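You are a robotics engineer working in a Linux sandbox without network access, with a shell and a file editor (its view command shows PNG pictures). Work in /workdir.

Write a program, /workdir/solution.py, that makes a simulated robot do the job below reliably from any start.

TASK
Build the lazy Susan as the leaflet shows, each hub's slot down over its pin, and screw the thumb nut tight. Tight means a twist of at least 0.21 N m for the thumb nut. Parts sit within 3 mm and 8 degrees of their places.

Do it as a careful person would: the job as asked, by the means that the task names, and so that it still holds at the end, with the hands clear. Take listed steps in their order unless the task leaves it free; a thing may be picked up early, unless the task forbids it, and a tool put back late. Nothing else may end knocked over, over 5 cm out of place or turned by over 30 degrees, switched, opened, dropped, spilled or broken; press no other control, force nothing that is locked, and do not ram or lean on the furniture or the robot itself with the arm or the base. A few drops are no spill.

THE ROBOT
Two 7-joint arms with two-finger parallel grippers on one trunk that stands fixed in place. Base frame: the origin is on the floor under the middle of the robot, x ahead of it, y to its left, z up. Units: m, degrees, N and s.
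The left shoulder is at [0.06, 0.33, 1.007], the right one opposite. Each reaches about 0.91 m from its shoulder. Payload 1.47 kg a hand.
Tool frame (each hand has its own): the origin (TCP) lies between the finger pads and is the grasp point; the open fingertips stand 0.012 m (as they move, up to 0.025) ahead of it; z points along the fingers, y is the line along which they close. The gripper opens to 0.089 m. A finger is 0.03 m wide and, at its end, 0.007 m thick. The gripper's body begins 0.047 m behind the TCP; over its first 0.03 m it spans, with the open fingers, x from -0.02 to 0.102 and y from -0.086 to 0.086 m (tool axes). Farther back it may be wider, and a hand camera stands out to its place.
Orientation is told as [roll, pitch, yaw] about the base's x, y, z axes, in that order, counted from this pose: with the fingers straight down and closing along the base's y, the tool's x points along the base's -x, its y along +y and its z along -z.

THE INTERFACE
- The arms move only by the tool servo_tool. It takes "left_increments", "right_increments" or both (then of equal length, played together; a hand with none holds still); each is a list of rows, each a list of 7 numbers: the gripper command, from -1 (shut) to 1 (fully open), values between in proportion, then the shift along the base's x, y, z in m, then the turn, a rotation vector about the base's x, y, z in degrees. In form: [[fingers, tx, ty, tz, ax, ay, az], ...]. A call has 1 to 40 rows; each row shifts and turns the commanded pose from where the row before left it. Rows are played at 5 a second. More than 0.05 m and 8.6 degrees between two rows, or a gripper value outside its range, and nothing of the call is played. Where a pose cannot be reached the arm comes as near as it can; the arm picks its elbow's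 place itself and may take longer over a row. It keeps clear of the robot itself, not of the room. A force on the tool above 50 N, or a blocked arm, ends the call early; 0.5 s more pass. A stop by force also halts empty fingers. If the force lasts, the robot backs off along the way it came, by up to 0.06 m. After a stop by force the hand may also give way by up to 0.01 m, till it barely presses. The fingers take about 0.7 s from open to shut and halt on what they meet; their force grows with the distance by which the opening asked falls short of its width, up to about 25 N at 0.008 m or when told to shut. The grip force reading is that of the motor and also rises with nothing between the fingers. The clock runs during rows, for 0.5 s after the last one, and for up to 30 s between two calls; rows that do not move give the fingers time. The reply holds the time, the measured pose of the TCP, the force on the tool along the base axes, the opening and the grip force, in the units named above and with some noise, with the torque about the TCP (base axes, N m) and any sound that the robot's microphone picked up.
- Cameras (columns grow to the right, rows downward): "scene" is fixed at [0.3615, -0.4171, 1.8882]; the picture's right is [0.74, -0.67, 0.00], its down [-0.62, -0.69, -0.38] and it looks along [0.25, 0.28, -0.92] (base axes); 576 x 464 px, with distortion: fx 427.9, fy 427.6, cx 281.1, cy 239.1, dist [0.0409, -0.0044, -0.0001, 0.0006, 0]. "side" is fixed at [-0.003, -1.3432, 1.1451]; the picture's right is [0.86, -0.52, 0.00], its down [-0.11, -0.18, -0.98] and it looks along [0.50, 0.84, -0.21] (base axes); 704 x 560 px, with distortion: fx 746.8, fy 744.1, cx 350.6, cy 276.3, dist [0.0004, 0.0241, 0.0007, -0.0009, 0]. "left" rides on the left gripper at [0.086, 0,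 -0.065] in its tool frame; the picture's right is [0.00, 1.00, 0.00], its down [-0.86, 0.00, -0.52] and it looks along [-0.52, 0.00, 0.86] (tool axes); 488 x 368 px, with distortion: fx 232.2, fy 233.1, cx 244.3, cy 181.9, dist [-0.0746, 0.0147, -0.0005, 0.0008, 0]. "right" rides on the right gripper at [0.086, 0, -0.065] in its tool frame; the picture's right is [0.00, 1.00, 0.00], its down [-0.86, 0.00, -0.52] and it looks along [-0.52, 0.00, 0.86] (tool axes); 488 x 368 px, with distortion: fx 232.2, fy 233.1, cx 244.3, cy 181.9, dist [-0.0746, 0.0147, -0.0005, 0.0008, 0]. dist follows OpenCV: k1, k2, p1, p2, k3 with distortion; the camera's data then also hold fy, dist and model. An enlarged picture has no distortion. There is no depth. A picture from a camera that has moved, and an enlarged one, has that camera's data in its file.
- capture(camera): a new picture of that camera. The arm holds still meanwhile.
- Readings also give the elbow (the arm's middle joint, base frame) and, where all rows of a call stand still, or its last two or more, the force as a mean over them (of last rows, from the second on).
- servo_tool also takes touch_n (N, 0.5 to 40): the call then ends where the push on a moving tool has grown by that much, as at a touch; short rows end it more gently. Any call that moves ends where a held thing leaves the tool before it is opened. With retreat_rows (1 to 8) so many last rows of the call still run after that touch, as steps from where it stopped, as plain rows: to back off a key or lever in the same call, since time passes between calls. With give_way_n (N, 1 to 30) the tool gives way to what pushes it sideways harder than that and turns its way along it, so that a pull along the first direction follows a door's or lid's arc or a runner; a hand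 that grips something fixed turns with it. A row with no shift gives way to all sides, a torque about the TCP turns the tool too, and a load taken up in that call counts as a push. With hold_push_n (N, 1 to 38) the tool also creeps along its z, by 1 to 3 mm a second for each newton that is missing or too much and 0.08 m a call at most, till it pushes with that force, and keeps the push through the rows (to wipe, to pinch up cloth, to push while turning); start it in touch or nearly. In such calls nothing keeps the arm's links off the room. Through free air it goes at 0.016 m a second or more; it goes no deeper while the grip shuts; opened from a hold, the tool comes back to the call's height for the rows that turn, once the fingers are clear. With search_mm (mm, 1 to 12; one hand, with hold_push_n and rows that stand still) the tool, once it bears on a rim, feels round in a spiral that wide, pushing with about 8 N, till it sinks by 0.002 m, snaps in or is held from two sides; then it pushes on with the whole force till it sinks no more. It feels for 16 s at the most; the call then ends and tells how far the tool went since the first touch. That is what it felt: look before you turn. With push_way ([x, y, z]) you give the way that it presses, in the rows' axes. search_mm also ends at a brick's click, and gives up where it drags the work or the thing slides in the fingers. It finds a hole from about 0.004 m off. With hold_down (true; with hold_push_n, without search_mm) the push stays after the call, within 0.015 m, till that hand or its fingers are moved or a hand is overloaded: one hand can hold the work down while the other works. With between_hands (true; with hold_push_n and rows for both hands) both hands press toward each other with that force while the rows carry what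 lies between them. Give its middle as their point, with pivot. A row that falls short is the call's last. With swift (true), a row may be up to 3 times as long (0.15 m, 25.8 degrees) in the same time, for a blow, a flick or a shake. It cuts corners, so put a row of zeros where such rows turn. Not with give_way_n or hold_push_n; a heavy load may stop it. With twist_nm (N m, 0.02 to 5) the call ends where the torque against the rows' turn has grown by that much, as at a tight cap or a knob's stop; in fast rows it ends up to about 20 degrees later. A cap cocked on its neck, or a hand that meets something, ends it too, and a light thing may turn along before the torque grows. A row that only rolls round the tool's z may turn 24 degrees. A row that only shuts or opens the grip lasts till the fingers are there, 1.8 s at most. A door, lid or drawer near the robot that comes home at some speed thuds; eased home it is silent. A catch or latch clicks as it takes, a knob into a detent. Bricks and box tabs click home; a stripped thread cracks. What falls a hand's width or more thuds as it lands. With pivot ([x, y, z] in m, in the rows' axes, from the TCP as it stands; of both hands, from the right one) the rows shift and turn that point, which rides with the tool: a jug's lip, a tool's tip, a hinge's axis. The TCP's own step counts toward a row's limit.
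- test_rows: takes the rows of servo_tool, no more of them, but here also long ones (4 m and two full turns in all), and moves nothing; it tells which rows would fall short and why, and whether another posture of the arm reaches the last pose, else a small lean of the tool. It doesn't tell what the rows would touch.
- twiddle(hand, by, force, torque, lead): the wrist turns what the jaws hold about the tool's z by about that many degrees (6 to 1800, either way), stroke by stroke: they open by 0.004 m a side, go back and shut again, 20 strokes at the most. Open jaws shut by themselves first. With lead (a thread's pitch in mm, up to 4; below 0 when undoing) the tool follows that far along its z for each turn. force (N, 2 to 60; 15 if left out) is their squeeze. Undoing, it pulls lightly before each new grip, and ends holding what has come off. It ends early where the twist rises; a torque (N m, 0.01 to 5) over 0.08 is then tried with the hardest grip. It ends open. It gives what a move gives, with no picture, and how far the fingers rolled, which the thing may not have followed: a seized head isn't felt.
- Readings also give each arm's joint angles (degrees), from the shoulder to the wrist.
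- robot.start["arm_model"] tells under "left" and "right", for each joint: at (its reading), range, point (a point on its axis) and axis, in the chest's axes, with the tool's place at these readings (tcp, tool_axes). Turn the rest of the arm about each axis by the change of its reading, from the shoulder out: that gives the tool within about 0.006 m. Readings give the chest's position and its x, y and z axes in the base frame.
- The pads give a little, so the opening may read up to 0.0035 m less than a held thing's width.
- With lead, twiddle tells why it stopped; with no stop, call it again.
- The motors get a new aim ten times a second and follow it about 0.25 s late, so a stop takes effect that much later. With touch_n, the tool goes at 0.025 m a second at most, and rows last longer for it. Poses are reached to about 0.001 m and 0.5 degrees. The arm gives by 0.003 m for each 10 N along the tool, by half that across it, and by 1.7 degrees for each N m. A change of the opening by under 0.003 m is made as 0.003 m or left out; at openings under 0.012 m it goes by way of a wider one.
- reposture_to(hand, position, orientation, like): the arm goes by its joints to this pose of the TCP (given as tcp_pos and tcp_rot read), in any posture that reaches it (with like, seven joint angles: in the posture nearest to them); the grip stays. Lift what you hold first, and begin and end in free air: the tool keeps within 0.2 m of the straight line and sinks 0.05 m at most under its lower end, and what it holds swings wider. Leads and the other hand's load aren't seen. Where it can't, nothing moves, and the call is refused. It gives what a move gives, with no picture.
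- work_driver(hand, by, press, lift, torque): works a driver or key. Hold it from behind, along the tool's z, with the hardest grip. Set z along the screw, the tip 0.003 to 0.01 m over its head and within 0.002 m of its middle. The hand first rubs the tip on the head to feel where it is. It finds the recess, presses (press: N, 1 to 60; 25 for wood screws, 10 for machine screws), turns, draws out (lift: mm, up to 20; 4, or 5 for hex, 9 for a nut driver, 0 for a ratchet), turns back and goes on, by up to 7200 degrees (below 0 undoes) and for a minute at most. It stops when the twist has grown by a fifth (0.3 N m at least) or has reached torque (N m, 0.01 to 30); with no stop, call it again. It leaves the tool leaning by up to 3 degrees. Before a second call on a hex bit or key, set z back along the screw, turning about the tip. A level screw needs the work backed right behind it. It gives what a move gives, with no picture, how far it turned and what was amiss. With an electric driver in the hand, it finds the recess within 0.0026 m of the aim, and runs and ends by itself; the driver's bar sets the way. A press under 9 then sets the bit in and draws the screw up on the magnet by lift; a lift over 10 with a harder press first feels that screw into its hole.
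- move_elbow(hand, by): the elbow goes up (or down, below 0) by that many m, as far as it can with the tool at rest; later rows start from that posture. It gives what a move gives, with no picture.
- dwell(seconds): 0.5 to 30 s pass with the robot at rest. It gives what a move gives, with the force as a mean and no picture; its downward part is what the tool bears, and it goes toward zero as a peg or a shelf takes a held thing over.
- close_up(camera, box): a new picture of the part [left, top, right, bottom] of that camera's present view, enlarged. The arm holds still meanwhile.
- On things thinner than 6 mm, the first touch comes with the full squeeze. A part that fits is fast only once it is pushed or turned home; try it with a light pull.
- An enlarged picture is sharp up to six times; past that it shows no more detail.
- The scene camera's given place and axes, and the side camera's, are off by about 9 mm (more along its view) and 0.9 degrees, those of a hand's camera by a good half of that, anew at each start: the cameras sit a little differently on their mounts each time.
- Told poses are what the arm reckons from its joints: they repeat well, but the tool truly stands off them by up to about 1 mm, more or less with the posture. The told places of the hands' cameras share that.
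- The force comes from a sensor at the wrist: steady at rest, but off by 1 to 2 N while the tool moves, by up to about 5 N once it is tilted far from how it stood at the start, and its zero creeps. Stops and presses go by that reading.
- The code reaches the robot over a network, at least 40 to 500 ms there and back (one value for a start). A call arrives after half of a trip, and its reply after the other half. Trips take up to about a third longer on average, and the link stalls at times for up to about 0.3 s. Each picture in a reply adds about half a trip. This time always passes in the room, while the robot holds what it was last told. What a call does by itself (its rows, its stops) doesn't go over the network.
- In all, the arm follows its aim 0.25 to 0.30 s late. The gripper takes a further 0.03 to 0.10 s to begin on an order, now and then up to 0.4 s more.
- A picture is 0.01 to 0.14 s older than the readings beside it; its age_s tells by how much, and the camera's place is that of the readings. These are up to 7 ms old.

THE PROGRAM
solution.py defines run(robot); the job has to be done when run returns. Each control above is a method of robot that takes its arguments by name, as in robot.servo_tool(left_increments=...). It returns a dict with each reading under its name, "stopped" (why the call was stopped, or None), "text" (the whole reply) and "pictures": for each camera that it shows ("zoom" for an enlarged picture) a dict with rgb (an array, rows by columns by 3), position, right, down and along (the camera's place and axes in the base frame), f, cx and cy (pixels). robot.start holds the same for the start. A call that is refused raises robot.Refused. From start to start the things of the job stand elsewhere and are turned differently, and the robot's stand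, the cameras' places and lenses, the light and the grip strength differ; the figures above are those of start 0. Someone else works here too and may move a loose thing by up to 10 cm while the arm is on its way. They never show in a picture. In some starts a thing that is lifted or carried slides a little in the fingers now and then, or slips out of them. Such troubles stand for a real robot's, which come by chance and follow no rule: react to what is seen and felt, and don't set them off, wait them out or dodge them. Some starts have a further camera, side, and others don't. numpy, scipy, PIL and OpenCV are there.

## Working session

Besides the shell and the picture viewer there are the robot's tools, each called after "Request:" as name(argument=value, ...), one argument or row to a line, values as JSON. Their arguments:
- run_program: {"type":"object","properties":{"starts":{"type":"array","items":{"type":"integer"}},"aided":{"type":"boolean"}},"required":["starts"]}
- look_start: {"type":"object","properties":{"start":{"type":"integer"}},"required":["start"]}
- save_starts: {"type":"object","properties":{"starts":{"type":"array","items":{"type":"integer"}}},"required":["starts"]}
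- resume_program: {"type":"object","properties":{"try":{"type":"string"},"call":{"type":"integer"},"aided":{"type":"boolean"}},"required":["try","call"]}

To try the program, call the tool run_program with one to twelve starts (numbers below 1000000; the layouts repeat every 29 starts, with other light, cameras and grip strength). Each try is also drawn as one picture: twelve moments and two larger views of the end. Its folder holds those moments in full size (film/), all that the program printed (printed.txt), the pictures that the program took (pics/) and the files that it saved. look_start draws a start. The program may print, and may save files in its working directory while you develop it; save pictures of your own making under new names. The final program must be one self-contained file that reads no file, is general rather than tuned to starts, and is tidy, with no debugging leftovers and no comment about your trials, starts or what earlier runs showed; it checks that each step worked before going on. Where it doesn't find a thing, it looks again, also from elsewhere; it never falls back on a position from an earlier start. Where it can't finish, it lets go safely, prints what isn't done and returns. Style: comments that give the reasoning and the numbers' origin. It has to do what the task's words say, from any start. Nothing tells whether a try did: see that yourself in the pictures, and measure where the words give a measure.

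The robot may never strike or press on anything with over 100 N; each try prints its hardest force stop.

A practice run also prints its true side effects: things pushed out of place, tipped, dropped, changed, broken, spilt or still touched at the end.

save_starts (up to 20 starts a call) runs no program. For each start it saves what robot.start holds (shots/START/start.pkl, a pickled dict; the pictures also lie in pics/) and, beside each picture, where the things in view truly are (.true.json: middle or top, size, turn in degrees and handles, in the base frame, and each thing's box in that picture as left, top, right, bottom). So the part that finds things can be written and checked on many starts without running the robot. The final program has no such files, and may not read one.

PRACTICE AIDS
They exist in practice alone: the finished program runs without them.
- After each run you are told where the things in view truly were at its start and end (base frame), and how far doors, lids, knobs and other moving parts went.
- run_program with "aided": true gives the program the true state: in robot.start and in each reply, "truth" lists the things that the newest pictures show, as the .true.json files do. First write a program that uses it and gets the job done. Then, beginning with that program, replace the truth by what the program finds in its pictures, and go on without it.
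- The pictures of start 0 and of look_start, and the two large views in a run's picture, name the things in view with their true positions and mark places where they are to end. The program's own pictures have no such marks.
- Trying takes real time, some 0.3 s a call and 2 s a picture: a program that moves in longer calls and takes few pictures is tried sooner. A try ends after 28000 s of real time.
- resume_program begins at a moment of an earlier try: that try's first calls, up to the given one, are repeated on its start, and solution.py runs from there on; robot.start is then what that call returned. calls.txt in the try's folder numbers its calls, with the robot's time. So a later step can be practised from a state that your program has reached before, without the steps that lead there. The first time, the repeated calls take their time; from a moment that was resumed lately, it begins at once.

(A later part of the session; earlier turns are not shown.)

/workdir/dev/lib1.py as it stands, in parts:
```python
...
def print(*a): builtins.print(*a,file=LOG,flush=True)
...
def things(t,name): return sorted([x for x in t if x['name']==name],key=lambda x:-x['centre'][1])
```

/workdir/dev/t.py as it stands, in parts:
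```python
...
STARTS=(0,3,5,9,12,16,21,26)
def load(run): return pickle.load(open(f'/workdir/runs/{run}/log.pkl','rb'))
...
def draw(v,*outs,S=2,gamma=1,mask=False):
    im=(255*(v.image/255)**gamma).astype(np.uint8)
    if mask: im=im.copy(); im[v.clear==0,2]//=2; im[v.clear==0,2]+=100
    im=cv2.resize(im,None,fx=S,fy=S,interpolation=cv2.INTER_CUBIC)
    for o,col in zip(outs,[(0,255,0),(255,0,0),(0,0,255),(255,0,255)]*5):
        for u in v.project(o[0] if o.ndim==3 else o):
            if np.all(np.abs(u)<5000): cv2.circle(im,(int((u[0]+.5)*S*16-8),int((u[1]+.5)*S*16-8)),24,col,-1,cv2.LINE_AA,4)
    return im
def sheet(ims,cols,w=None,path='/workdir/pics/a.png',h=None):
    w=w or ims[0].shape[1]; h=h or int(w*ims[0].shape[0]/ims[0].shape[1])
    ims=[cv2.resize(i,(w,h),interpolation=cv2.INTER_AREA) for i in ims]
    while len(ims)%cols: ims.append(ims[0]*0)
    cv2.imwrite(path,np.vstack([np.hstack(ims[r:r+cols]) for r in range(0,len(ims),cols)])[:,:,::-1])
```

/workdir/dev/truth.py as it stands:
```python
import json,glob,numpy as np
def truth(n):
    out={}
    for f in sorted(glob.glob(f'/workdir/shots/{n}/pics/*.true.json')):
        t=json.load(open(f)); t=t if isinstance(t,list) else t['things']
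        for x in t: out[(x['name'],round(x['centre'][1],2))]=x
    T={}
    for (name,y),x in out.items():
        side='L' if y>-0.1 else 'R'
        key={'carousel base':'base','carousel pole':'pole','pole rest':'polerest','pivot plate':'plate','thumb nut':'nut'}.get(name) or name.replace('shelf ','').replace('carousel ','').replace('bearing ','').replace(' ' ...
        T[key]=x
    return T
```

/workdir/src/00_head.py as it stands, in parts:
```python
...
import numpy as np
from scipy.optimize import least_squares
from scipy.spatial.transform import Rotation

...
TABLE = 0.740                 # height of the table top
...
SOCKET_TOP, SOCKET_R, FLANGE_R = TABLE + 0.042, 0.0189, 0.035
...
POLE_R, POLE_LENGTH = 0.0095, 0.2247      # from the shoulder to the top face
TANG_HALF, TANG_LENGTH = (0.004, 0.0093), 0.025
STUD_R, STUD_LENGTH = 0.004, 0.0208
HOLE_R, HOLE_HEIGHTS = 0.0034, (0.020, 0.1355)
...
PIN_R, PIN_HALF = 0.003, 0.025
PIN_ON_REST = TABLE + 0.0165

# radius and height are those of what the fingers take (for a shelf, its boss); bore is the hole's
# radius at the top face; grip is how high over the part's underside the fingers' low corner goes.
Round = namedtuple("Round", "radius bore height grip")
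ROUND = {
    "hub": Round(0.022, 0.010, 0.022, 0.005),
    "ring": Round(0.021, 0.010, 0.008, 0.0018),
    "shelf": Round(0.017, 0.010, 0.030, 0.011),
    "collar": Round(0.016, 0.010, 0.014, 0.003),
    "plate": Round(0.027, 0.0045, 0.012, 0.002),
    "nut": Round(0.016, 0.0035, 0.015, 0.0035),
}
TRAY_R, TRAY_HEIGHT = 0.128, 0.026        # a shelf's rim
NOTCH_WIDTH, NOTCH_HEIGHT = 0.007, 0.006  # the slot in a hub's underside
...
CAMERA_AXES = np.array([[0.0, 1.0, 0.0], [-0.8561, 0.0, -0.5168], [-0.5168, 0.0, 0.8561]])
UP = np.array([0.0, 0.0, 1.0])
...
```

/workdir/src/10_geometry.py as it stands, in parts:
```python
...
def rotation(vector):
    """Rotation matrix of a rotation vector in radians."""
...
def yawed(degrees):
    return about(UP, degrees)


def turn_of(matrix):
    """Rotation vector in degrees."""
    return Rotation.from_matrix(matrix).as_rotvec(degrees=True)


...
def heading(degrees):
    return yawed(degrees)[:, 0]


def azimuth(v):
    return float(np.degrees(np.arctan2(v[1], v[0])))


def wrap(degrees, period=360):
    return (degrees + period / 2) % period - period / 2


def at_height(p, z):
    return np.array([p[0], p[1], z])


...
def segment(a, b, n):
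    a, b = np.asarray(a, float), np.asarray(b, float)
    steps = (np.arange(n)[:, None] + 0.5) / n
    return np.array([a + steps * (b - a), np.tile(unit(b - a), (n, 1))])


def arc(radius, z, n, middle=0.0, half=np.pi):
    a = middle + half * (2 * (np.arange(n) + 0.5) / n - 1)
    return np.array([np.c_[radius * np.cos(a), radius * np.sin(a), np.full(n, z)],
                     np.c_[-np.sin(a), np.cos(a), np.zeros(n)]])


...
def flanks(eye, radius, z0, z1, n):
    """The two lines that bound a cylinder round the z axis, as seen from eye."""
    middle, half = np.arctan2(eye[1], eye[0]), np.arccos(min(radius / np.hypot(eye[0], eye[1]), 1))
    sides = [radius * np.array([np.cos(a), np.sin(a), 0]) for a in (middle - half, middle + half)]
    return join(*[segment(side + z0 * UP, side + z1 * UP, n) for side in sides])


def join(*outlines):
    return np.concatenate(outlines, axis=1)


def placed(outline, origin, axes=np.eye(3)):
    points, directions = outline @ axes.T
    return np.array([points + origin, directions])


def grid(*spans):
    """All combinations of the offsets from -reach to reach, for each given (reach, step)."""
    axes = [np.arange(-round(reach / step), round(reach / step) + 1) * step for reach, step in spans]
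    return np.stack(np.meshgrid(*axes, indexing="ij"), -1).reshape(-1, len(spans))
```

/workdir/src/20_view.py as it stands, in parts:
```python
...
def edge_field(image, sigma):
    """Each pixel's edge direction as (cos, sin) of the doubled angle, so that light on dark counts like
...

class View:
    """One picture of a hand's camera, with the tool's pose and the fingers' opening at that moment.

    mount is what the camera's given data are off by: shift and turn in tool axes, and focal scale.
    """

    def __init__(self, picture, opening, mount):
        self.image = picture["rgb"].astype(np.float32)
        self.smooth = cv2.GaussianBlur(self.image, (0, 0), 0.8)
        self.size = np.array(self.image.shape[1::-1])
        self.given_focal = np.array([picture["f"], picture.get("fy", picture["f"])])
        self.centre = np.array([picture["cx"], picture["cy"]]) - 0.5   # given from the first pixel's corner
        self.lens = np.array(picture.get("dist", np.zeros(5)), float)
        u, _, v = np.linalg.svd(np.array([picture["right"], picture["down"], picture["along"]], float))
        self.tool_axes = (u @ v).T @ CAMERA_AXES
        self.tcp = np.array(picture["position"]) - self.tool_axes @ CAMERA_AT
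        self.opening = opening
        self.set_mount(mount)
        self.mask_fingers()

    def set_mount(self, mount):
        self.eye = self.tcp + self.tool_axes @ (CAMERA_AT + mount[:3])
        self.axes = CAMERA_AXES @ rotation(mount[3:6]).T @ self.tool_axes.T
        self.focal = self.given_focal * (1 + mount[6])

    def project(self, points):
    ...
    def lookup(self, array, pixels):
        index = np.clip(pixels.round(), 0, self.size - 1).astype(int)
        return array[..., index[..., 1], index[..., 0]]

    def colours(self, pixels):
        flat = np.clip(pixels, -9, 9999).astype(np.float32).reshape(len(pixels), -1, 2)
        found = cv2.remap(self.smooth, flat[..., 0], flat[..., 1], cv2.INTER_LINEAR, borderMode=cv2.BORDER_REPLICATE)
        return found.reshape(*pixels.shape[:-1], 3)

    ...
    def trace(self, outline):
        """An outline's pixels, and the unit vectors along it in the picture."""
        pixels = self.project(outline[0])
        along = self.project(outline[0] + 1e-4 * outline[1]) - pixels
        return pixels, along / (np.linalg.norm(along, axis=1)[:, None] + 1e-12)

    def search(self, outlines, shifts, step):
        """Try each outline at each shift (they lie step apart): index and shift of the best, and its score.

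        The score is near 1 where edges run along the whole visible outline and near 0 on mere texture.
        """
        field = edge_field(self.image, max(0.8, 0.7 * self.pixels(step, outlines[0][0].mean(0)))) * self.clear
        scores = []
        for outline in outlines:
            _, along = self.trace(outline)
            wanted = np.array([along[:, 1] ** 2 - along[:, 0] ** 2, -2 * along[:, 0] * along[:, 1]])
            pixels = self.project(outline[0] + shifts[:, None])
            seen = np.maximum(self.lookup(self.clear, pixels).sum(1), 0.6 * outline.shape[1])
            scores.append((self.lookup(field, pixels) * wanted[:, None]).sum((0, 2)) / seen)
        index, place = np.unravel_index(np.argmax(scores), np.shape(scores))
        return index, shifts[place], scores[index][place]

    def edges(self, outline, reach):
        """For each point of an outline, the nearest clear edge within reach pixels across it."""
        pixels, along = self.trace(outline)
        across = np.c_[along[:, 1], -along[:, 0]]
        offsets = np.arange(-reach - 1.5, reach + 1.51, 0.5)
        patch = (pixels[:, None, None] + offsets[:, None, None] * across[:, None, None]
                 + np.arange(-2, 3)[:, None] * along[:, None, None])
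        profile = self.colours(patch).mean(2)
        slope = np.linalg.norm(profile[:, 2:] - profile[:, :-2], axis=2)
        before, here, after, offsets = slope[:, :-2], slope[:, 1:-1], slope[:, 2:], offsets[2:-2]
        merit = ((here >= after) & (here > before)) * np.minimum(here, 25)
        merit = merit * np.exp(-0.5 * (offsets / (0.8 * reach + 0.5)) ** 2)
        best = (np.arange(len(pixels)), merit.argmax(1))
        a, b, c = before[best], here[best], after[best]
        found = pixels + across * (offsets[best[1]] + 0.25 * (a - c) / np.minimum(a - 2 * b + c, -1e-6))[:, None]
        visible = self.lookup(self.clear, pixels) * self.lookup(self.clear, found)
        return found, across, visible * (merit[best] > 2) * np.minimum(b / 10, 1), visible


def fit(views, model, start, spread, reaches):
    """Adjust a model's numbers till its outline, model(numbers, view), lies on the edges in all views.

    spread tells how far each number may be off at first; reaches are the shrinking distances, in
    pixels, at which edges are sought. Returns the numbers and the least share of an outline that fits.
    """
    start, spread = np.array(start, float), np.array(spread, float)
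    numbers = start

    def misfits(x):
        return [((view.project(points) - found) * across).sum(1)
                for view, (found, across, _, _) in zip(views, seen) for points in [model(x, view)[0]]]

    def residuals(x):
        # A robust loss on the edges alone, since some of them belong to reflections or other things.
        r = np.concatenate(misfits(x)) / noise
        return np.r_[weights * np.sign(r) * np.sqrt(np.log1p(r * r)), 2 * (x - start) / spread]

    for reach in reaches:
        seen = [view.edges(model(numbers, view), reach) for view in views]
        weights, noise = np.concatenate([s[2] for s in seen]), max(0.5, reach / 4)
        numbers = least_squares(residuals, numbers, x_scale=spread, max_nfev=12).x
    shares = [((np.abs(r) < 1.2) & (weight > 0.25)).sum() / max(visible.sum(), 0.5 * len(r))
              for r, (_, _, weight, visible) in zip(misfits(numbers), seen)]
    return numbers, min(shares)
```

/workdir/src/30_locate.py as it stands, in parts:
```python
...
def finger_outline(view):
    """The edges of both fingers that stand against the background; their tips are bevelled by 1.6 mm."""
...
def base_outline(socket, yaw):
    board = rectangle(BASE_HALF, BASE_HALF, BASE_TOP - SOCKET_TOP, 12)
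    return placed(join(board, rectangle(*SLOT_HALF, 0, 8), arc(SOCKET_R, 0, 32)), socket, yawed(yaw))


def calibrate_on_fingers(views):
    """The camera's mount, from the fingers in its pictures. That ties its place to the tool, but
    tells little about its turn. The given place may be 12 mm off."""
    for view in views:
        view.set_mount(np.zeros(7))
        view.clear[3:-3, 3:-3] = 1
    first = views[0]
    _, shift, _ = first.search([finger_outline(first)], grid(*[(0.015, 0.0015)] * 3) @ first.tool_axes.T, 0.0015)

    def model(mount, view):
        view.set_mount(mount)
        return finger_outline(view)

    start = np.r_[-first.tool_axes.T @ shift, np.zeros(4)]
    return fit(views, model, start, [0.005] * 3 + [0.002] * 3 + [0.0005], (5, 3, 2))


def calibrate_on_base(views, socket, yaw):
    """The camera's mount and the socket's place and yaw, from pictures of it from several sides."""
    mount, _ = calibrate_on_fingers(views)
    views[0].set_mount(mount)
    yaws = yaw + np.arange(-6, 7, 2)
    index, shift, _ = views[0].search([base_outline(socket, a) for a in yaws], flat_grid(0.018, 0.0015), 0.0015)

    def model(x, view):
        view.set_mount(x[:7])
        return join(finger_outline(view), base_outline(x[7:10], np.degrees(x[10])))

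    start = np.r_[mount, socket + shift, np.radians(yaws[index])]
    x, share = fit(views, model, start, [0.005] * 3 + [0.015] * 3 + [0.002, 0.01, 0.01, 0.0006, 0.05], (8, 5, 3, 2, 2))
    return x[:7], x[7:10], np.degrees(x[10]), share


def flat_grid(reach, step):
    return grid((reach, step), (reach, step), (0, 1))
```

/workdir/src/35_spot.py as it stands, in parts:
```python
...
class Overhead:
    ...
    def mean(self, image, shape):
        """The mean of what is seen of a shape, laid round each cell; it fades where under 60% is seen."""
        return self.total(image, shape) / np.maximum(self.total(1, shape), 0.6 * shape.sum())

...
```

View /workdir/pics/a.png

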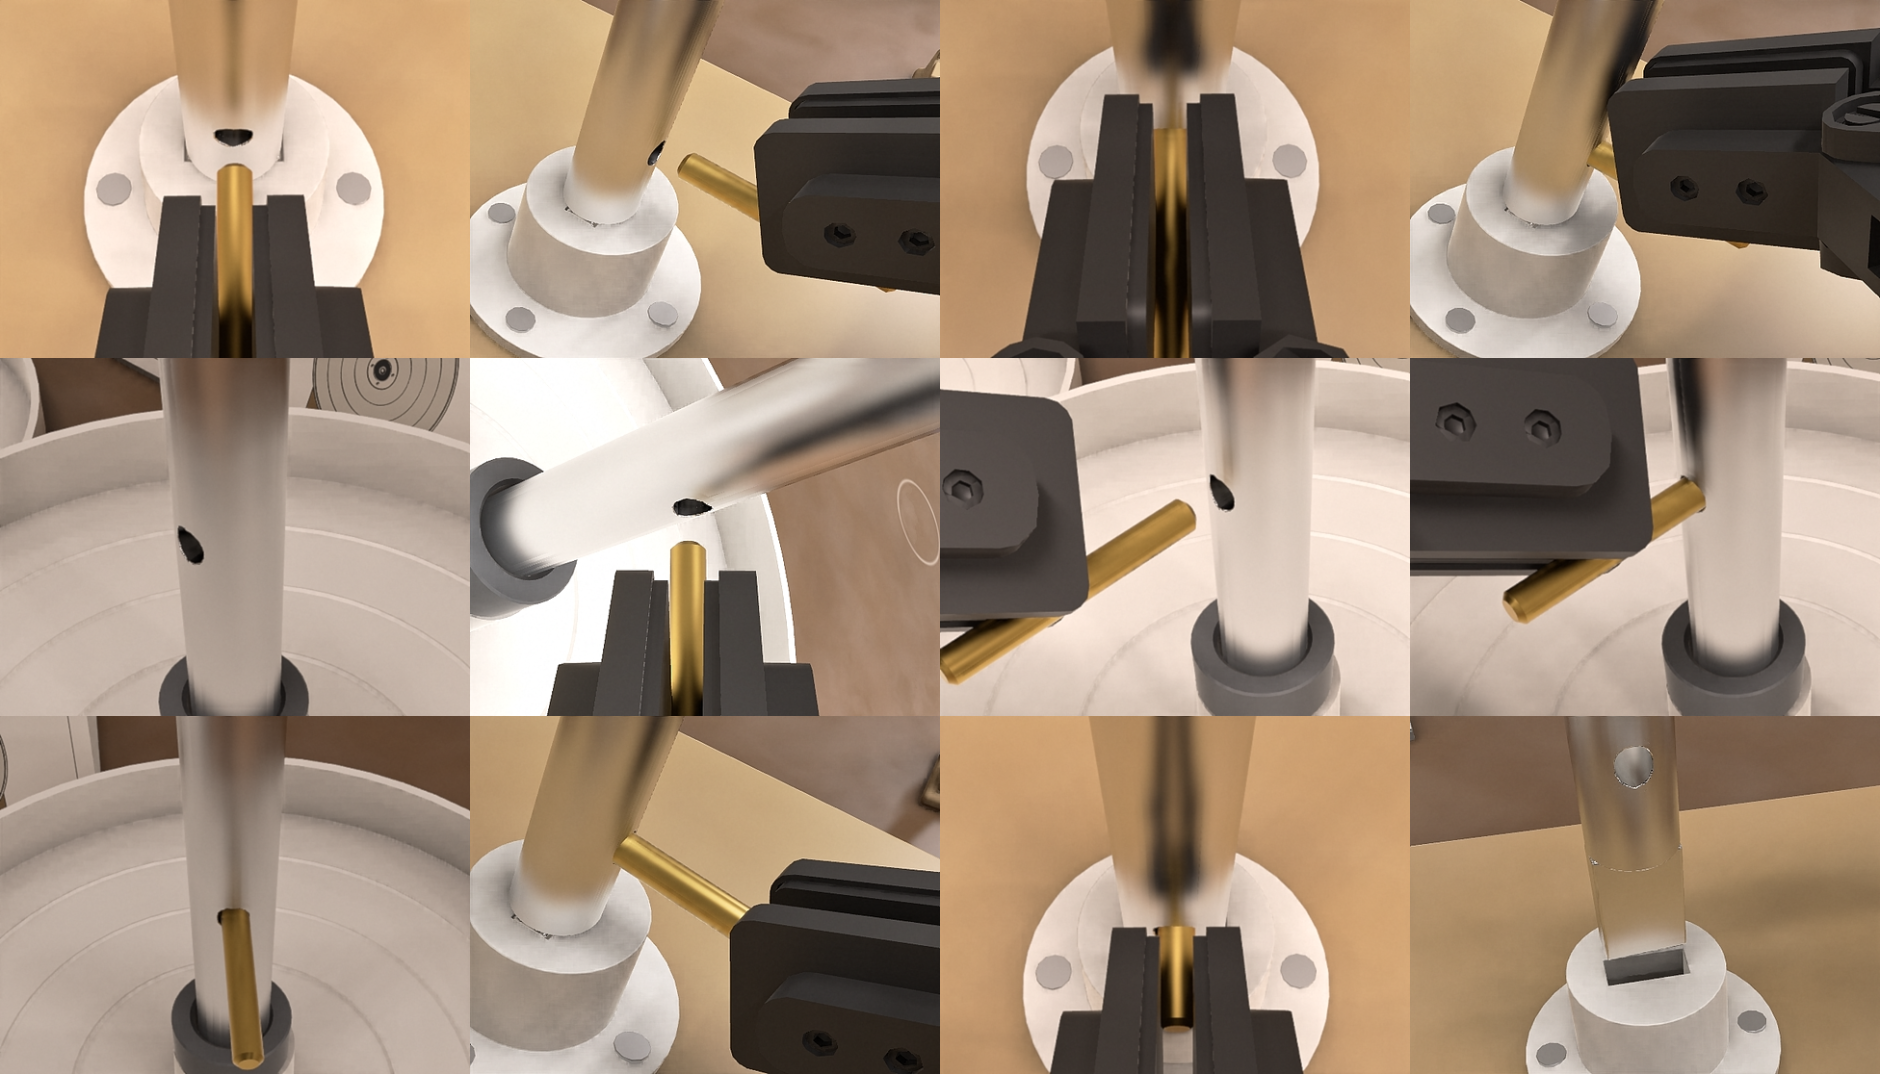

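```bash
cd /workdir/src; python3 - <<'E'
s=open('20_view.py').read()
a=s.index("    def search(self"); b=s.index("    def edges(self")
s=s[:a]+'''    def search(self, outline, reach, step):
        """Slide an outline over the picture, by up to reach in steps of step (both in m at its
        distance): the best shift in pixels, and its score, which is near 1 where edges run along
        all that is seen of it and near 0 on mere texture."""
        stride = max(1, round(self.pixels(step, outline[0].mean(0))))
        if stride not in self.fields:
            self.fields[stride] = edge_field(self.image, max(0.8, 0.7 * stride))
        steps = max(1, round(self.pixels(reach, outline[0].mean(0)) / stride))
        shifts = np.mgrid[-steps:steps + 1, -steps:steps + 1].reshape(2, -1).T
        pixels, along = self.trace(outline)
        wanted = np.array([along[:, 1] ** 2 - along[:, 0] ** 2, -2 * along[:, 0] * along[:, 1]])
        moved = pixels + stride * shifts[:, None]
        clear = self.lookup(self.clear, moved)
        scores = ((self.lookup(self.fields[stride], moved) * wanted[:, None]).sum(0) * clear).sum(1)
        # Of two like matches the nearer one wins.
        scores *= (1 - 0.1 * (shifts ** 2).sum(1) / steps ** 2) / np.maximum(clear.sum(1), 0.6 * len(pixels))
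        return stride * shifts[scores.argmax()], scores.max()

'''+s[b:]
s=s.replace('''    def edges(self, outline, reach):
        """For each point of an outline, the nearest clear edge within reach pixels across it."""
        pixels, along = self.trace(outline)
''','''    def edges(self, outline, reach, shift=0):
        """For each point of an outline, the nearest clear edge within reach pixels across it."""
        pixels, along = self.trace(outline)
        pixels = pixels + shift
''')
s=s.replace("        self.opening = opening\n","        self.opening = opening\n        self.fields = {}\n")
s=s.replace("return found, across, visible * (merit[best] > 2) * np.minimum(b / 10, 1), visible","return Edges(found, across, visible * (merit[best] > 1.5) * np.minimum(b / 8, 1), visible)")
s=s.replace("class View:",'Edges = namedtuple("Edges", "pixels across weight visible")\n\n\nclass View:')
s=s[:s.index("def fit(")]+'''def locate(views, model, starts, spread, reach, step=0.0007):
    """Adjust a model's numbers till its outlines, model(numbers, view), lie on the edges in all views.

    Of the starts the one is taken whose outlines are best found within reach (m); spread tells how far
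    each number may be from it. Returns the numbers and, for each outline, the least share of it
    that has an edge in a view.
    """
    tried = [[view.search(outline, reach, step) for view in views for outline in model(np.array(start, float), view)]
             for start in starts]
    best = int(np.argmax([sum(score for _, score in found) for found in tried]))
    start, spread = np.array(starts[best], float), np.array(spread, float)
    numbers, shifts = start, [shift for shift, _ in tried[best]]

    def outlines(x):
        return ((view, outline) for view in views for outline in model(x, view))

    def misfits(x):
        return [((view.project(outline[0]) - e.pixels) * e.across).sum(1) for (view, outline), e in zip(outlines(x), edges)]

    def residuals(x):
        # A robust loss on the edges, since some of them belong to reflections or other things.
        r = np.concatenate(misfits(x)) / noise
        return np.r_[weights * np.sign(r) * np.sqrt(np.log1p(r * r)), 2 * (x - start) / spread]

    for band in (5, 5, 3, 2):
        edges = [view.edges(outline, band, shift) for (view, outline), shift in zip(outlines(numbers), shifts)]
        weights = np.concatenate([e.weight for e in edges])
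        for noise in (20, 4, 1) if np.any(shifts) else (band / 4,):
            numbers = least_squares(residuals, numbers, x_scale=spread, max_nfev=8).x
        shifts = np.zeros((len(shifts), 2))
    shares = [((np.abs(r) < 1.5) & (e.weight > 0.25)).sum() / max(e.visible.sum(), 0.5 * len(r))
              for r, e in zip(misfits(numbers), edges)]
    return numbers, np.reshape(shares, (len(views), -1)).min(0)

'''
open('20_view.py','w').write(s)
s=open('10_geometry.py').read()
s=s[:s.index("def grid(")].rstrip()+"\n\n"
open('10_geometry.py','w').write(s)
s=open('30_locate.py').read()
s=s[:s.index("def calibrate_on_fingers")]+'''def calibrate_on_fingers(views):
    """The camera's mount, from the fingers in its pictures. That ties its place to the tool, but
    tells little about its turn. The given place may be 12 mm off."""
    def model(mount, view):
        view.set_mount(mount)
        return [finger_outline(view)]

    for view in views:
        view.clear[3:-3, 3:-3] = 1
    starts = [np.r_[depth * CAMERA_AXES[2], np.zeros(4)] for depth in np.arange(-0.012, 0.013, 0.003)]
    mount, (share,) = locate(views, model, starts, [0.005] * 3 + [0.002] * 3 + [0.0005], 0.015)
    return mount, share


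def calibrate_on_base(views, socket, yaw):
    """The camera's mount and the socket's place and yaw, from pictures of it from several sides."""
    def model(x, view):
        view.set_mount(x[:7])
        return [finger_outline(view), base_outline(x[7:10], np.degrees(x[10]))]

    mount, _ = calibrate_on_fingers(views)
    starts = [np.r_[mount, socket, np.radians(yaw + more)] for more in (-4, -2, 0, 2, 4)]
    x, shares = locate(views, model, starts, [0.005] * 3 + [0.015] * 3 + [0.002, 0.01, 0.01, 0.0006, 0.05], 0.015, 0.0015)
    return x[:7], x[7:10], np.degrees(x[10]), shares.min()


def tilted(x, y):
    return rotation([x, y, 0])


def round_outline(kind, foot, axes, eye):
    """The top's edge, the bore's, and as much of the bore's lower edge and of the foot as shows."""
    part = ROUND[kind]
    eye = axes.T @ (eye - foot)
    near, aside = np.arctan2(eye[1], eye[0]), np.hypot(eye[0], eye[1])
    parts = [arc(part.radius, part.height - 0.0003, 48), arc(part.bore, part.height - part.bevel, 32)]
    # Seen askew, the bore's upper edge is shifted against the lower one.
    shift = part.height * aside / (eye[2] - part.height)
    far = arc(part.bore, part.bevel, 16, near + np.pi, 0.7 * np.arccos(min(shift / (2 * part.bore), 1)))
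    return placed(join(*parts, far), foot, axes)


def locate_lying(view, kind, foot):
    """A round part that stands level at a known height."""
    def model(x, v):
        return [round_outline(kind, at_height(x, foot[2]), np.eye(3), v.eye)[:, :80]]

    x, (share,) = locate([view], model, [foot[:2]], [0.01, 0.01], 0.012)
    return at_height(x, foot[2]), share


def locate_held(view, kind, foot, axes):
    """A round part between the pads. They fix it along the tool's y, but it may have slid or tipped
    in their plane."""
    def pose(x):
        return foot + view.tool_axes @ x[:3], rotation(view.tool_axes @ x[3:]) @ axes

    starts = [[0, 0, 0, 0, np.radians(tip), 0] for tip in (0, -6, 6, -12, 12)]
    x, (share,) = locate([view], lambda x, v: [round_outline(kind, *pose(x), v.eye)], starts,
                         [0.002, 0.0005, 0.002, 0.003, 0.03, 0.003], 0.008)
    return *pose(x), share

'''
open('30_locate.py','w').write(s)
s=open('00_head.py').read()
a=s.index("# radius and height"); b=s.index("TRAY_R")
s=s[:a]+'''# radius and height are those of what the fingers take (for a shelf, its boss); bore is the hole's
# radius, bevel its lead-in; grip is how high over the part's underside the fingers' low corner goes.
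Round = namedtuple("Round", "radius height bore bevel grip")
ROUND = {
    "hub": Round(0.022, 0.022, 0.010, 0.001, 0.005),
    "ring": Round(0.021, 0.008, 0.010, 0.001, 0.0018),
    "shelf": Round(0.017, 0.030, 0.010, 0.0, 0.011),
    "collar": Round(0.016, 0.014, 0.010, 0.001, 0.003),
    "plate": Round(0.027, 0.012, 0.0045, 0.001, 0.002),
    "nut": Round(0.016, 0.015, 0.0035, 0.001, 0.0035),
}
'''+s[b:]
open('00_head.py','w').write(s)
E
cd ../dev; cat > c1.py <<'E'
from t import *
M=pickle.load(open('M.pkl','rb'))
for s in STARTS:
  L=load(f'030_start{s}'); T=truth(s)
  for h in('right','left'):
    t0=time.time(); V=[view(p) for p in L if p['cam']==h and p['tag']=='cal']
    c=np.r_[T['base']['centre'][:2],SOCKET_TOP]; yaw=T['base']['yaw']+90
    m,sk,y,q=calibrate_on_base(V,c+[0.008,-0.006,0],yaw+3)
    m1,q1=calibrate_on_fingers([view(p) for p in L if p['cam']==h and p['tag']=='survey'])
    print(s,h[0],'%.2f %.2f'%(q,q1),np.round((m-M[s,h])[:3]*1e3,1),np.round((m1-m)[:3]*1e3,1),np.round((sk-c)*1e3,1),'%.1f %.1fs'%(y-yaw,time.time()-t0))
E
python3 c1.py; cat > r1.py <<'E'
from t import *
M=pickle.load(open('M.pkl','rb')); T=truth(7); ims=[]
for run in('017','020','023'):
  for p in load(run+'_start7'):
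    for kind in ROUND:
      if p['tag']==kind+'far' and p['f']>300:
        v=view(p,M[7,p['cam']]); t=T.get(kind) or T[kind+p['cam'][0].upper()]; c=np.r_[t['centre'][:2],TABLE]
        foot,q=locate_lying(v,kind,c+[0.004,-0.003,0]); part=ROUND[kind]
        def model(x,v): return [placed(arc(x[2],part.height-0.0003,48),at_height(x,TABLE)),placed(arc(x[3],part.height-x[4],32),at_height(x,TABLE))]
        x,q2=locate([v],model,[[*foot[:2],part.radius,part.bore+b,part.bevel] for b in(0,0.0005,0.001)],[0.003]*5,0.001)
        print(kind,np.round((foot-c)*1e3,1),'%.2f'%q,np.round(x[2:]*1e3,2),q2,end=' | '); last=foot
        if p['cam']=='right' or kind=='plate': ims.append(draw(v,join(*model(x,v))))
      if p['tag']==kind+'held':
        v=view(p,M[7,p['cam']]); f0=last+UP*0.04; f,A,q=locate_held(v,kind,f0,np.eye(3)); print(np.round(yawed(-azimuth(v.tool_axes[:,2]))@(f-f0)*1e3,1),np.round(v.tool_axes.T@turn_of(A),1),'%.2f'%q)
        if p['cam']=='right' or kind=='plate': ims.append(draw(v,round_outline(kind,f,A,v.eye)))
sheet(ims,4,470)
E
python3 r1.py
```

```text
0 r 0.95 0.92 [ 0. -0.  0.] [-0.2  0.8 -0.4] [-1.5  1.  -0.8] 0.1 1.7s
0 l 0.94 0.98 [0. 0. 0.] [0.7 0.6 1.2] [ 0.3 -0.4  0.2] 0.0 2.5s
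3 r 0.96 0.36 [0. 0. 0.] [ 2.4  3.1 -0.3] [-0.1 -1.2 -0.3] -0.2 1.3s
3 l 0.94 1.00 [-0. -0.  0.] [-0.2  0.3 -0.1] [0.7 0.2 0.7] -0.1 1.5s
5 r 0.96 0.27 [-0. -0.  0.] [ 1.6 -0.8  1.9] [ 0.5  0.2 -0.1] 0.2 1.5s
5 l 0.93 1.00 [-0. -0. -0.] [ 0.  -0.1  0.2] [1.3 0.9 0.3] 0.2 1.5s
9 r 0.93 0.96 [-0. -0. -0.] [-0.2  1.   0.1] [-0.2  0.9 -0.2] -0.1 1.6s
9 l 0.94 0.41 [ 0. -0. -0.] [ 0.2 -2.6 -0.1] [0.6 0.1 0.5] -0.2 1.4s
12 r 0.95 1.00 [ 0. -0. -0.] [0.2 0.1 0.3] [-0.1 -1.5 -0.4] -0.5 1.5s
12 l 0.94 0.53 [-0. -0. -0.] [1.1 0.9 0.8] [ 0.9 -0.3  1. ] -0.3 1.4s
16 r 0.87 0.97 [ 0. -0.  0.] [-0.2  0.6  0. ] [-0.1  1.  -0.2] -0.3 1.6s
16 l 0.86 0.17 [-0. -0. -0.] [ 0.1  1.3 -0.8] [ 0.1 -0.4 -0.2] -0.2 1.4s
21 r 0.94 0.16 [-0. -0. -0.] [-1.5  2.1 -0.9] [-0.1  0.1 -0. ] 0.2 1.4s
21 l 0.94 1.00 [0. 0. 0.] [ 0.1  1.  -0. ] [-0.4 -1.  -0.8] 0.1 2.1s
26 r 0.95 0.99 [-0. -0. -0.] [ 0.1 -0.3  0.2] [ 0.1  0.3 -0.1] 0.5 1.5s
26 l 0.91 0.99 [ 0. -0. -0.] [-0.7 -1.2 -0.9] [ 0.5 -0.3  0.5] 0.4 1.5s
hub [1.4 0.2 0. ] 1.00 [21.93  9.99  0.77] [1. 1.] | [-0.6 -0.1  0.1] [0.  0.4 0. ] 0.86
ring [1.4 0.  0. ] 0.89 [20.84  9.96  0.66] [0.9792 1.    ] | [ 0.5  0.9 -1.1] [0.  0.8 0. ] 0.97
shelf [ 0.8 -0.1  0. ] 0.97 [16.94  9.98  0.28] [0.9792 1.    ] | [ 0.9  0.7 -1.4] [0.  0.8 0. ] 0.89
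collar [ 0.9 -0.2  0. ] 0.83 [15.83  9.97  0.57] [0.9167 1.    ] | [ 0.3  0.3 -0.7] [-0.   0.6 -0. ] 0.99
hub [ 0.7 -1.3  0. ] 1.00 [21.93 10.02  0.76] [1. 1.] | [ 0.4  0.3 -0.2] [-0.   0.3 -0. ] 0.93
ring [1.3 0.1 0. ] 0.93 [20.94 10.02  0.64] [0.9583 1.    ] | [-0.1 -2.8 -0.4] [0.  1.6 0. ] 0.99
shelf [ 1.3 -0.4  0. ] 0.99 [17.11 10.11  0.29] [0.9583 1.    ] | [-0.3  1.4  1. ] [-0.   0.8 -0. ] 0.96
collar [1.  0.6 0. ] 0.91 [15.92 10.02  0.63] [0.875 1.   ] | [-0.3 -1.3 -0.3] [0.  0.5 0. ] 0.99
plate [0.3 0.7 0. ] 1.00 [26.9   4.41  0.71] [1. 1.] | [ 0.3 -1.2  0.4] [ 0.  -0.3  0. ] 0.99
nut [ 1.2 -0.7  0. ] 0.28 [15.53  4.47  1.25] [0.9583 0.9062] | [ 1.4  0.4 -2.4] [-0.   5.9 -0. ] 0.68
```

View /workdir/pics/a.png

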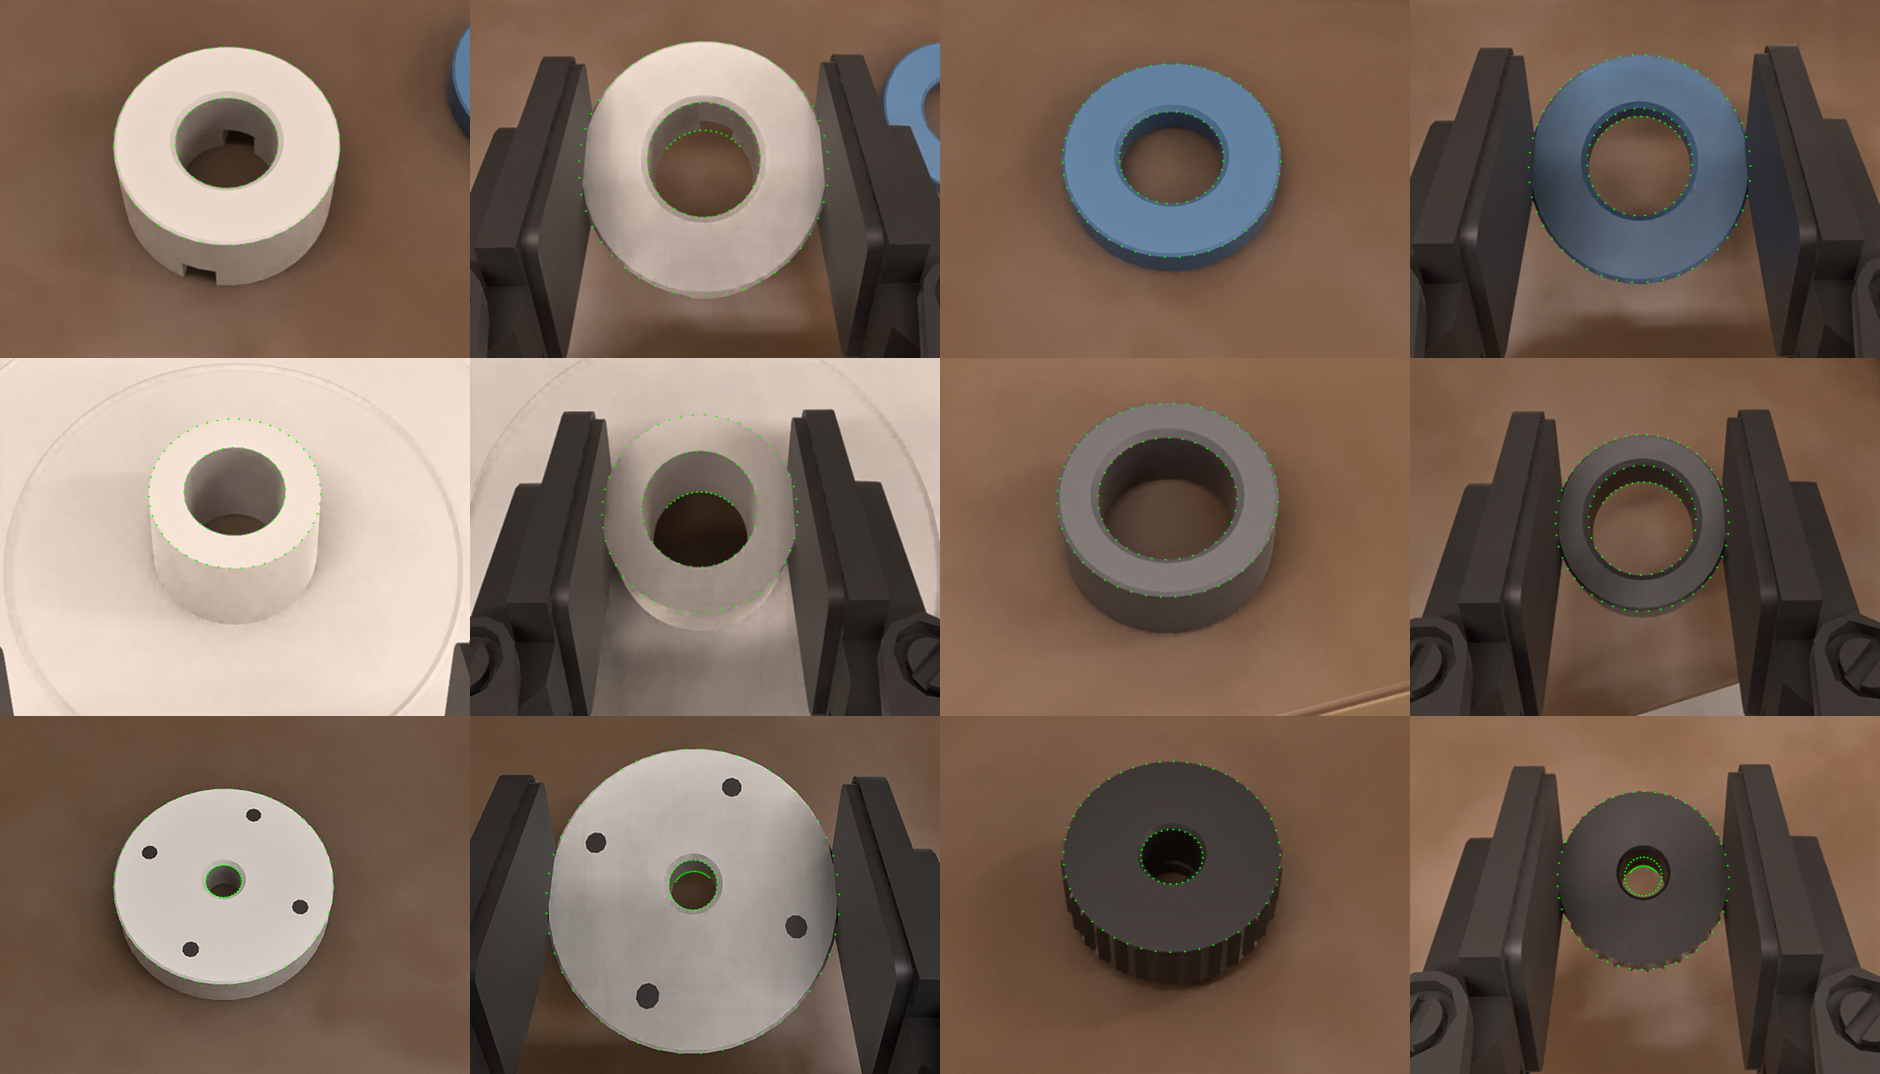

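```bash
cd /workdir/src; python3 - <<'E'
s=open('20_view.py').read()
a=s.index("    start, spread = np.array(starts[best]")
s=s[:a]+'''    start, spread = np.array(starts[best], float), np.array(spread, float)
    shifts, change = [shift for shift, _ in tried[best]], np.zeros(len(start))

    def outlines(change):
        return ((view, outline) for view in views for outline in model(start + change * spread, view))

    def misfits(change):
        return np.concatenate([((view.project(outline[0]) - e.pixels) * e.across).sum(1)
                               for (view, outline), e in zip(outlines(change), edges)])

    for band in (5, 5, 3, 2, 2):
        edges = [view.edges(outline, band, shift) for (view, outline), shift in zip(outlines(change), shifts)]
        weight = np.concatenate([e.weight for e in edges]) ** 2
        misfit = misfits(change)
        slopes = np.array([(misfits(change + 0.01 * one) - misfit) / 0.01 for one in np.eye(len(start))]).T
        before = change
        # Least squares in which far edges count less and less: some belong to reflections or other
        # things. Neighbouring points err alike, so the start is given the weight of four of them.
        for noise in (20, 5, 2, 1, 1) if np.any(shifts) else [band / 4] * 4:
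            trusted = slopes.T * weight / (noise ** 2 + (misfit + slopes @ (change - before)) ** 2)
            prior = 4 / max(noise, 1) ** 2 * np.eye(len(start))
            change = np.linalg.solve(trusted @ slopes + prior, trusted @ (slopes @ before - misfit))
        shifts = np.zeros((len(shifts), 2))
    fits = np.split((np.abs(misfits(change)) < 1.5) & (weight > 0.06), np.cumsum([len(e.weight) for e in edges])[:-1])
    shares = [fit.sum() / max(e.visible.sum(), 0.5 * len(fit)) for fit, e in zip(fits, edges)]
    return start + change * spread, np.reshape(shares, (len(views), -1)).min(0)

'''
open('20_view.py','w').write(s)
s=open('00_head.py').read()
s=s.replace("from scipy.optimize import least_squares\n","")
a=s.index("ROUND = {"); b=s.index("TRAY_R")
s=s[:a]+'''ROUND = {
    "hub": Round(0.0219, 0.022, 0.010, 0.0008, 0.005),
    "ring": Round(0.0209, 0.008, 0.010, 0.0007, 0.0018),
    "shelf": Round(0.017, 0.030, 0.010, 0.0003, 0.011),
    "collar": Round(0.0159, 0.014, 0.010, 0.0006, 0.003),
    "plate": Round(0.0269, 0.012, 0.0044, 0.0007, 0.002),
    "nut": Round(0.0155, 0.015, 0.0045, 0.0008, 0.0035),
}
'''+s[b:]
open('00_head.py','w').write(s)
s=open('30_locate.py').read()
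s+='''
def locate_notch(view, foot):
    """Which way the slot under a standing hub runs: where its wall is darkest just over the table."""
    eye = view.eye - foot
    turns = azimuth(eye) + np.arange(-76, 76.1, 0.5)
    wall = np.array([[foot + ROUND["hub"].radius * heading(a) + z * UP for z in (0.002, 0.003, 0.004, 0.009, 0.011)] for a in turns])
    grey = view.colours(view.project(wall)).mean(2)
    darker = np.clip(1 - grey[:, :3].mean(1) / grey[:, 3:].mean(1), 0, 0.5)
    width = round(np.degrees(NOTCH_WIDTH / ROUND["hub"].radius) / 0.5)
    window = np.r_[-np.ones(8) / 16, np.ones(width) / width, -np.ones(8) / 16]
    score = np.convolve(darker, window, "valid")
    return wrap(turns[score.argmax() + len(window) // 2], 180), score.max()


def pin_axes(yaw, rise):
    """Axes with z along a pin, from its tail to its tip (radians)."""
    return rotation(yaw * UP) @ rotation([0, np.pi / 2 - rise, 0])


def pin_outline(middle, axes, eye, back=-PIN_HALF, front=PIN_HALF):
    """The pin between back and front, with those of its bevelled ends that lie in this stretch."""
    eye = axes.T @ (eye - middle)
    near = np.arctan2(eye[1], eye[0])
    parts = [flanks(eye, PIN_R, back + 0.0015, front - 0.0015, 20)]
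    for end in (back, front):
        if abs(end) == PIN_HALF:
            faces_eye = (eye[2] - end) * end > 0
            parts.append(arc(PIN_R - 0.0006, end, 12, near + np.pi * faces_eye, 1.2))
    return placed(join(*parts), middle, axes)


def locate_lying_pin(view, middle, yaw):
    def model(x, v):
        return [pin_outline(at_height(x, middle[2]), pin_axes(x[2], 0), v.eye)]

    starts = [[*middle[:2], np.radians(yaw + more)] for more in np.arange(-12, 13, 2)]
    x, (share,) = locate([view], model, starts, [0.01, 0.01, 0.05], 0.012, 0.0005)
    return at_height(x, middle[2]), np.degrees(x[2]), share


def hole_outline(height, eye):
    """The mouth of a cross hole on the eye's side, in the pole's frame."""
    a = np.linspace(0, 2 * np.pi, 28, endpoint=False)
    y, z = HOLE_R * np.cos(a), HOLE_R * np.sin(a)
    x = np.sign(eye[0]) * np.sqrt(POLE_R ** 2 - y * y)
    directions = np.c_[y * z / x, -z, y]
    return np.array([np.c_[x, y, z + height], directions / np.linalg.norm(directions, axis=1)[:, None]])


def tang_outline(eye):
    """The tang's edges that show, and the shoulder's, in the pole's frame."""
    (b, a), (sx, sy) = TANG_HALF, np.sign(eye[:2])
    corners = [(sx, 1), (sx, -1)] + [(-sx, sy)] * int(abs(eye[1]) > 0.35 * abs(eye[0]))
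    parts = [segment([i * b, j * a, 0.002 - TANG_LENGTH], [i * b, j * a, -0.004], 12) for i, j in corners]
    parts.append(segment([sx * b, -0.85 * a, -TANG_LENGTH], [sx * b, 0.85 * a, -TANG_LENGTH], 14))
    return join(*parts, arc(POLE_R, 0, 14, np.arctan2(eye[1], eye[0]), 1.3))


def stud_outline(eye, bare=True):
    """The stud and (unless the plate covers it) the pole's top; the origin is in the top face."""
    near = np.arctan2(eye[1], eye[0])
    parts = [arc(STUD_R - 0.001, STUD_LENGTH, 20), arc(STUD_R, STUD_LENGTH - 0.0015, 8, near, 1.2)]
    if bare:
        return join(*parts, arc(POLE_R - 0.0016, 0, 24, near, 2.3), arc(POLE_R, -0.0015, 24, near, 2.3))
    return join(*parts, arc(ROUND["plate"].radius, ROUND["plate"].height - 0.0003, 40))


def locate_pole_top(view, top, bare, reach):
    def model(x, v):
        return [placed(stud_outline(v.eye - x, bare), x)]

    x, (share,) = locate([view], model, [top], [0.01, 0.01, 0.0004], reach, 0.0005)
    return x, share

'''
open('30_locate.py','w').write(s)
E
cd ../dev; python3 c1.py | awk '{print $1,$2,$3,$4}' | tr '\n' ';'; python3 r1.py | tail -3; cat > p1.py <<'E'
from t import *
M=pickle.load(open('M.pkl','rb')); ims=[]
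for s in STARTS:
  L=load(f'030_start{s}'); T=truth(s)
  for p in L:
    S=p['cam'][0].upper(); v=view(p,M[s,p['cam']])
    if p['tag']=='hubz':
        t=T['hub'+S]; foot,q=locate_lying(v,'hub',np.r_[t['centre'][:2],TABLE]); a,sc=locate_notch(v,foot); print('  hub %.1f %.2f'%(a-t['yaw']-90,sc))
    if p['tag']=='pinz':
        t=T['pin'+S]; c=np.r_[t['centre'][:2],PIN_ON_REST]; m,y,q=locate_lying_pin(v,c+[0.005,-0.003,0],t['yaw']+90+7); print(s,S,np.round((m-c)*1e3,1),'%.1f %.2f'%(y-t['yaw']-90,q),end='')
        if s in(0,21): ims.append(draw(v,pin_outline(m,pin_axes(np.radians(y),0),v.eye)))
top=np.array([0.7376,-0.1051,SOCKET_TOP+POLE_LENGTH])
for r,i,bare in(('010',7,1),('010',8,1),('017',4,1),('017',12,1),('017',20,1),('017',28,1),('020',23,1),('020',42,0)):
    p=load(r+'_start7')[i]; v=view(p,M[7,p['cam']]); x,q=locate_pole_top(v,top,bare,0.012 if r=='010' or not bare else 0.004); print(r,i,np.round((x-top)*1e3,1),'%.2f'%q); ims.append(draw(v,placed(stud_outline(v.eye-x,bare),x))[150:600,200:780])
sheet(ims,4,470)
E
python3 p1.py
```

```text
0 r 0.95 0.92;0 l 0.93 0.98;3 r 0.96 1.00;3 l 0.94 1.00;5 r 0.95 1.00;5 l 0.93 1.00;9 r 0.93 0.96;9 l 0.94 1.00;12 r 0.95 1.00;12 l 0.94 0.99;16 r 0.87 0.96;16 l 0.86 1.00;21 r 0.94 0.99;21 l 0.94 1.00;26 r 0.95 0.99;26 l 0.92 0.99;collar [0.9 0.6 0. ] 0.94 [15.92 10.02  0.63] [0.8958 1.    ] | [ 0.4 -1.2 -1.6] [0.  0.2 0. ] 0.86
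plate [0.2 0.7 0. ] 1.00 [26.9   4.41  0.71] [1. 1.] | [ 0.4 -1.2  0.7] [0.  0.6 0. ] 0.99
nut [ 0.7 -0.4  0. ] 0.96 [15.53  4.46  1.25] [0.9583 0.9062] | [0.4 0.4 0.2] [ 0.  -1.3  0. ] 0.77
0 R [-0.9  1.3  0. ] -0.4 0.82  hub -0.6 0.46
0 L [ 0.9 -0.4  0. ] 0.1 0.80  hub -0.3 0.47
3 R [ 0.1 -0.6  0. ] -0.1 0.83  hub 0.1 0.44
3 L [1.9 0.7 0. ] 0.4 0.81  hub 0.1 0.48
5 R [-0.  -0.2  0. ] 0.2 0.88  hub -0.3 0.43
5 L [1.6 0.1 0. ] 0.2 0.75  hub 0.7 0.46
9 R [0.4 1.  0. ] -0.3 0.83  hub -0.2 0.45
9 L [1.2 0.3 0. ] -0.1 0.92  hub 0.4 0.46
12 R [ 0.4 -0.4  0. ] -0.3 0.83  hub 0.1 0.44
12 L [1.8 0.3 0. ] -0.4 0.92  hub 0.7 0.44
16 R [0.8 1.1 0. ] -0.2 0.73  hub -0.5 0.43
16 L [ 0.1 -0.4  0. ] 0.4 0.83  hub 0.5 0.46
21 R [0.2 0.3 0. ] -0.2 0.88  hub -0.5 0.45
21 L [ 0. -1.  0.] -0.7 0.78  hub 0.2 0.44
26 R [ 0.4 -0.3  0. ] -0.1 0.83  hub 0.2 0.39
26 L [ 1.4 -0.4  0. ] 0.3 0.88  hub 0.2 0.45
010 7 [ 0.6 -0.1 -0.1] 0.92
010 8 [ 0.5 -0.3 -0.1] 0.97
017 4 [ 0.7  0.5 -0.1] 0.63
017 12 [0.7 0.5 0. ] 0.64
017 20 [ 0.7  0.6 -0. ] 0.51
017 28 [ 0.7  0.4 -0.1] 0.59
020 23 [ 3.1 -2.2  0. ] 0.42
020 42 [ 0.6 -1.7  0.4] 0.79
```

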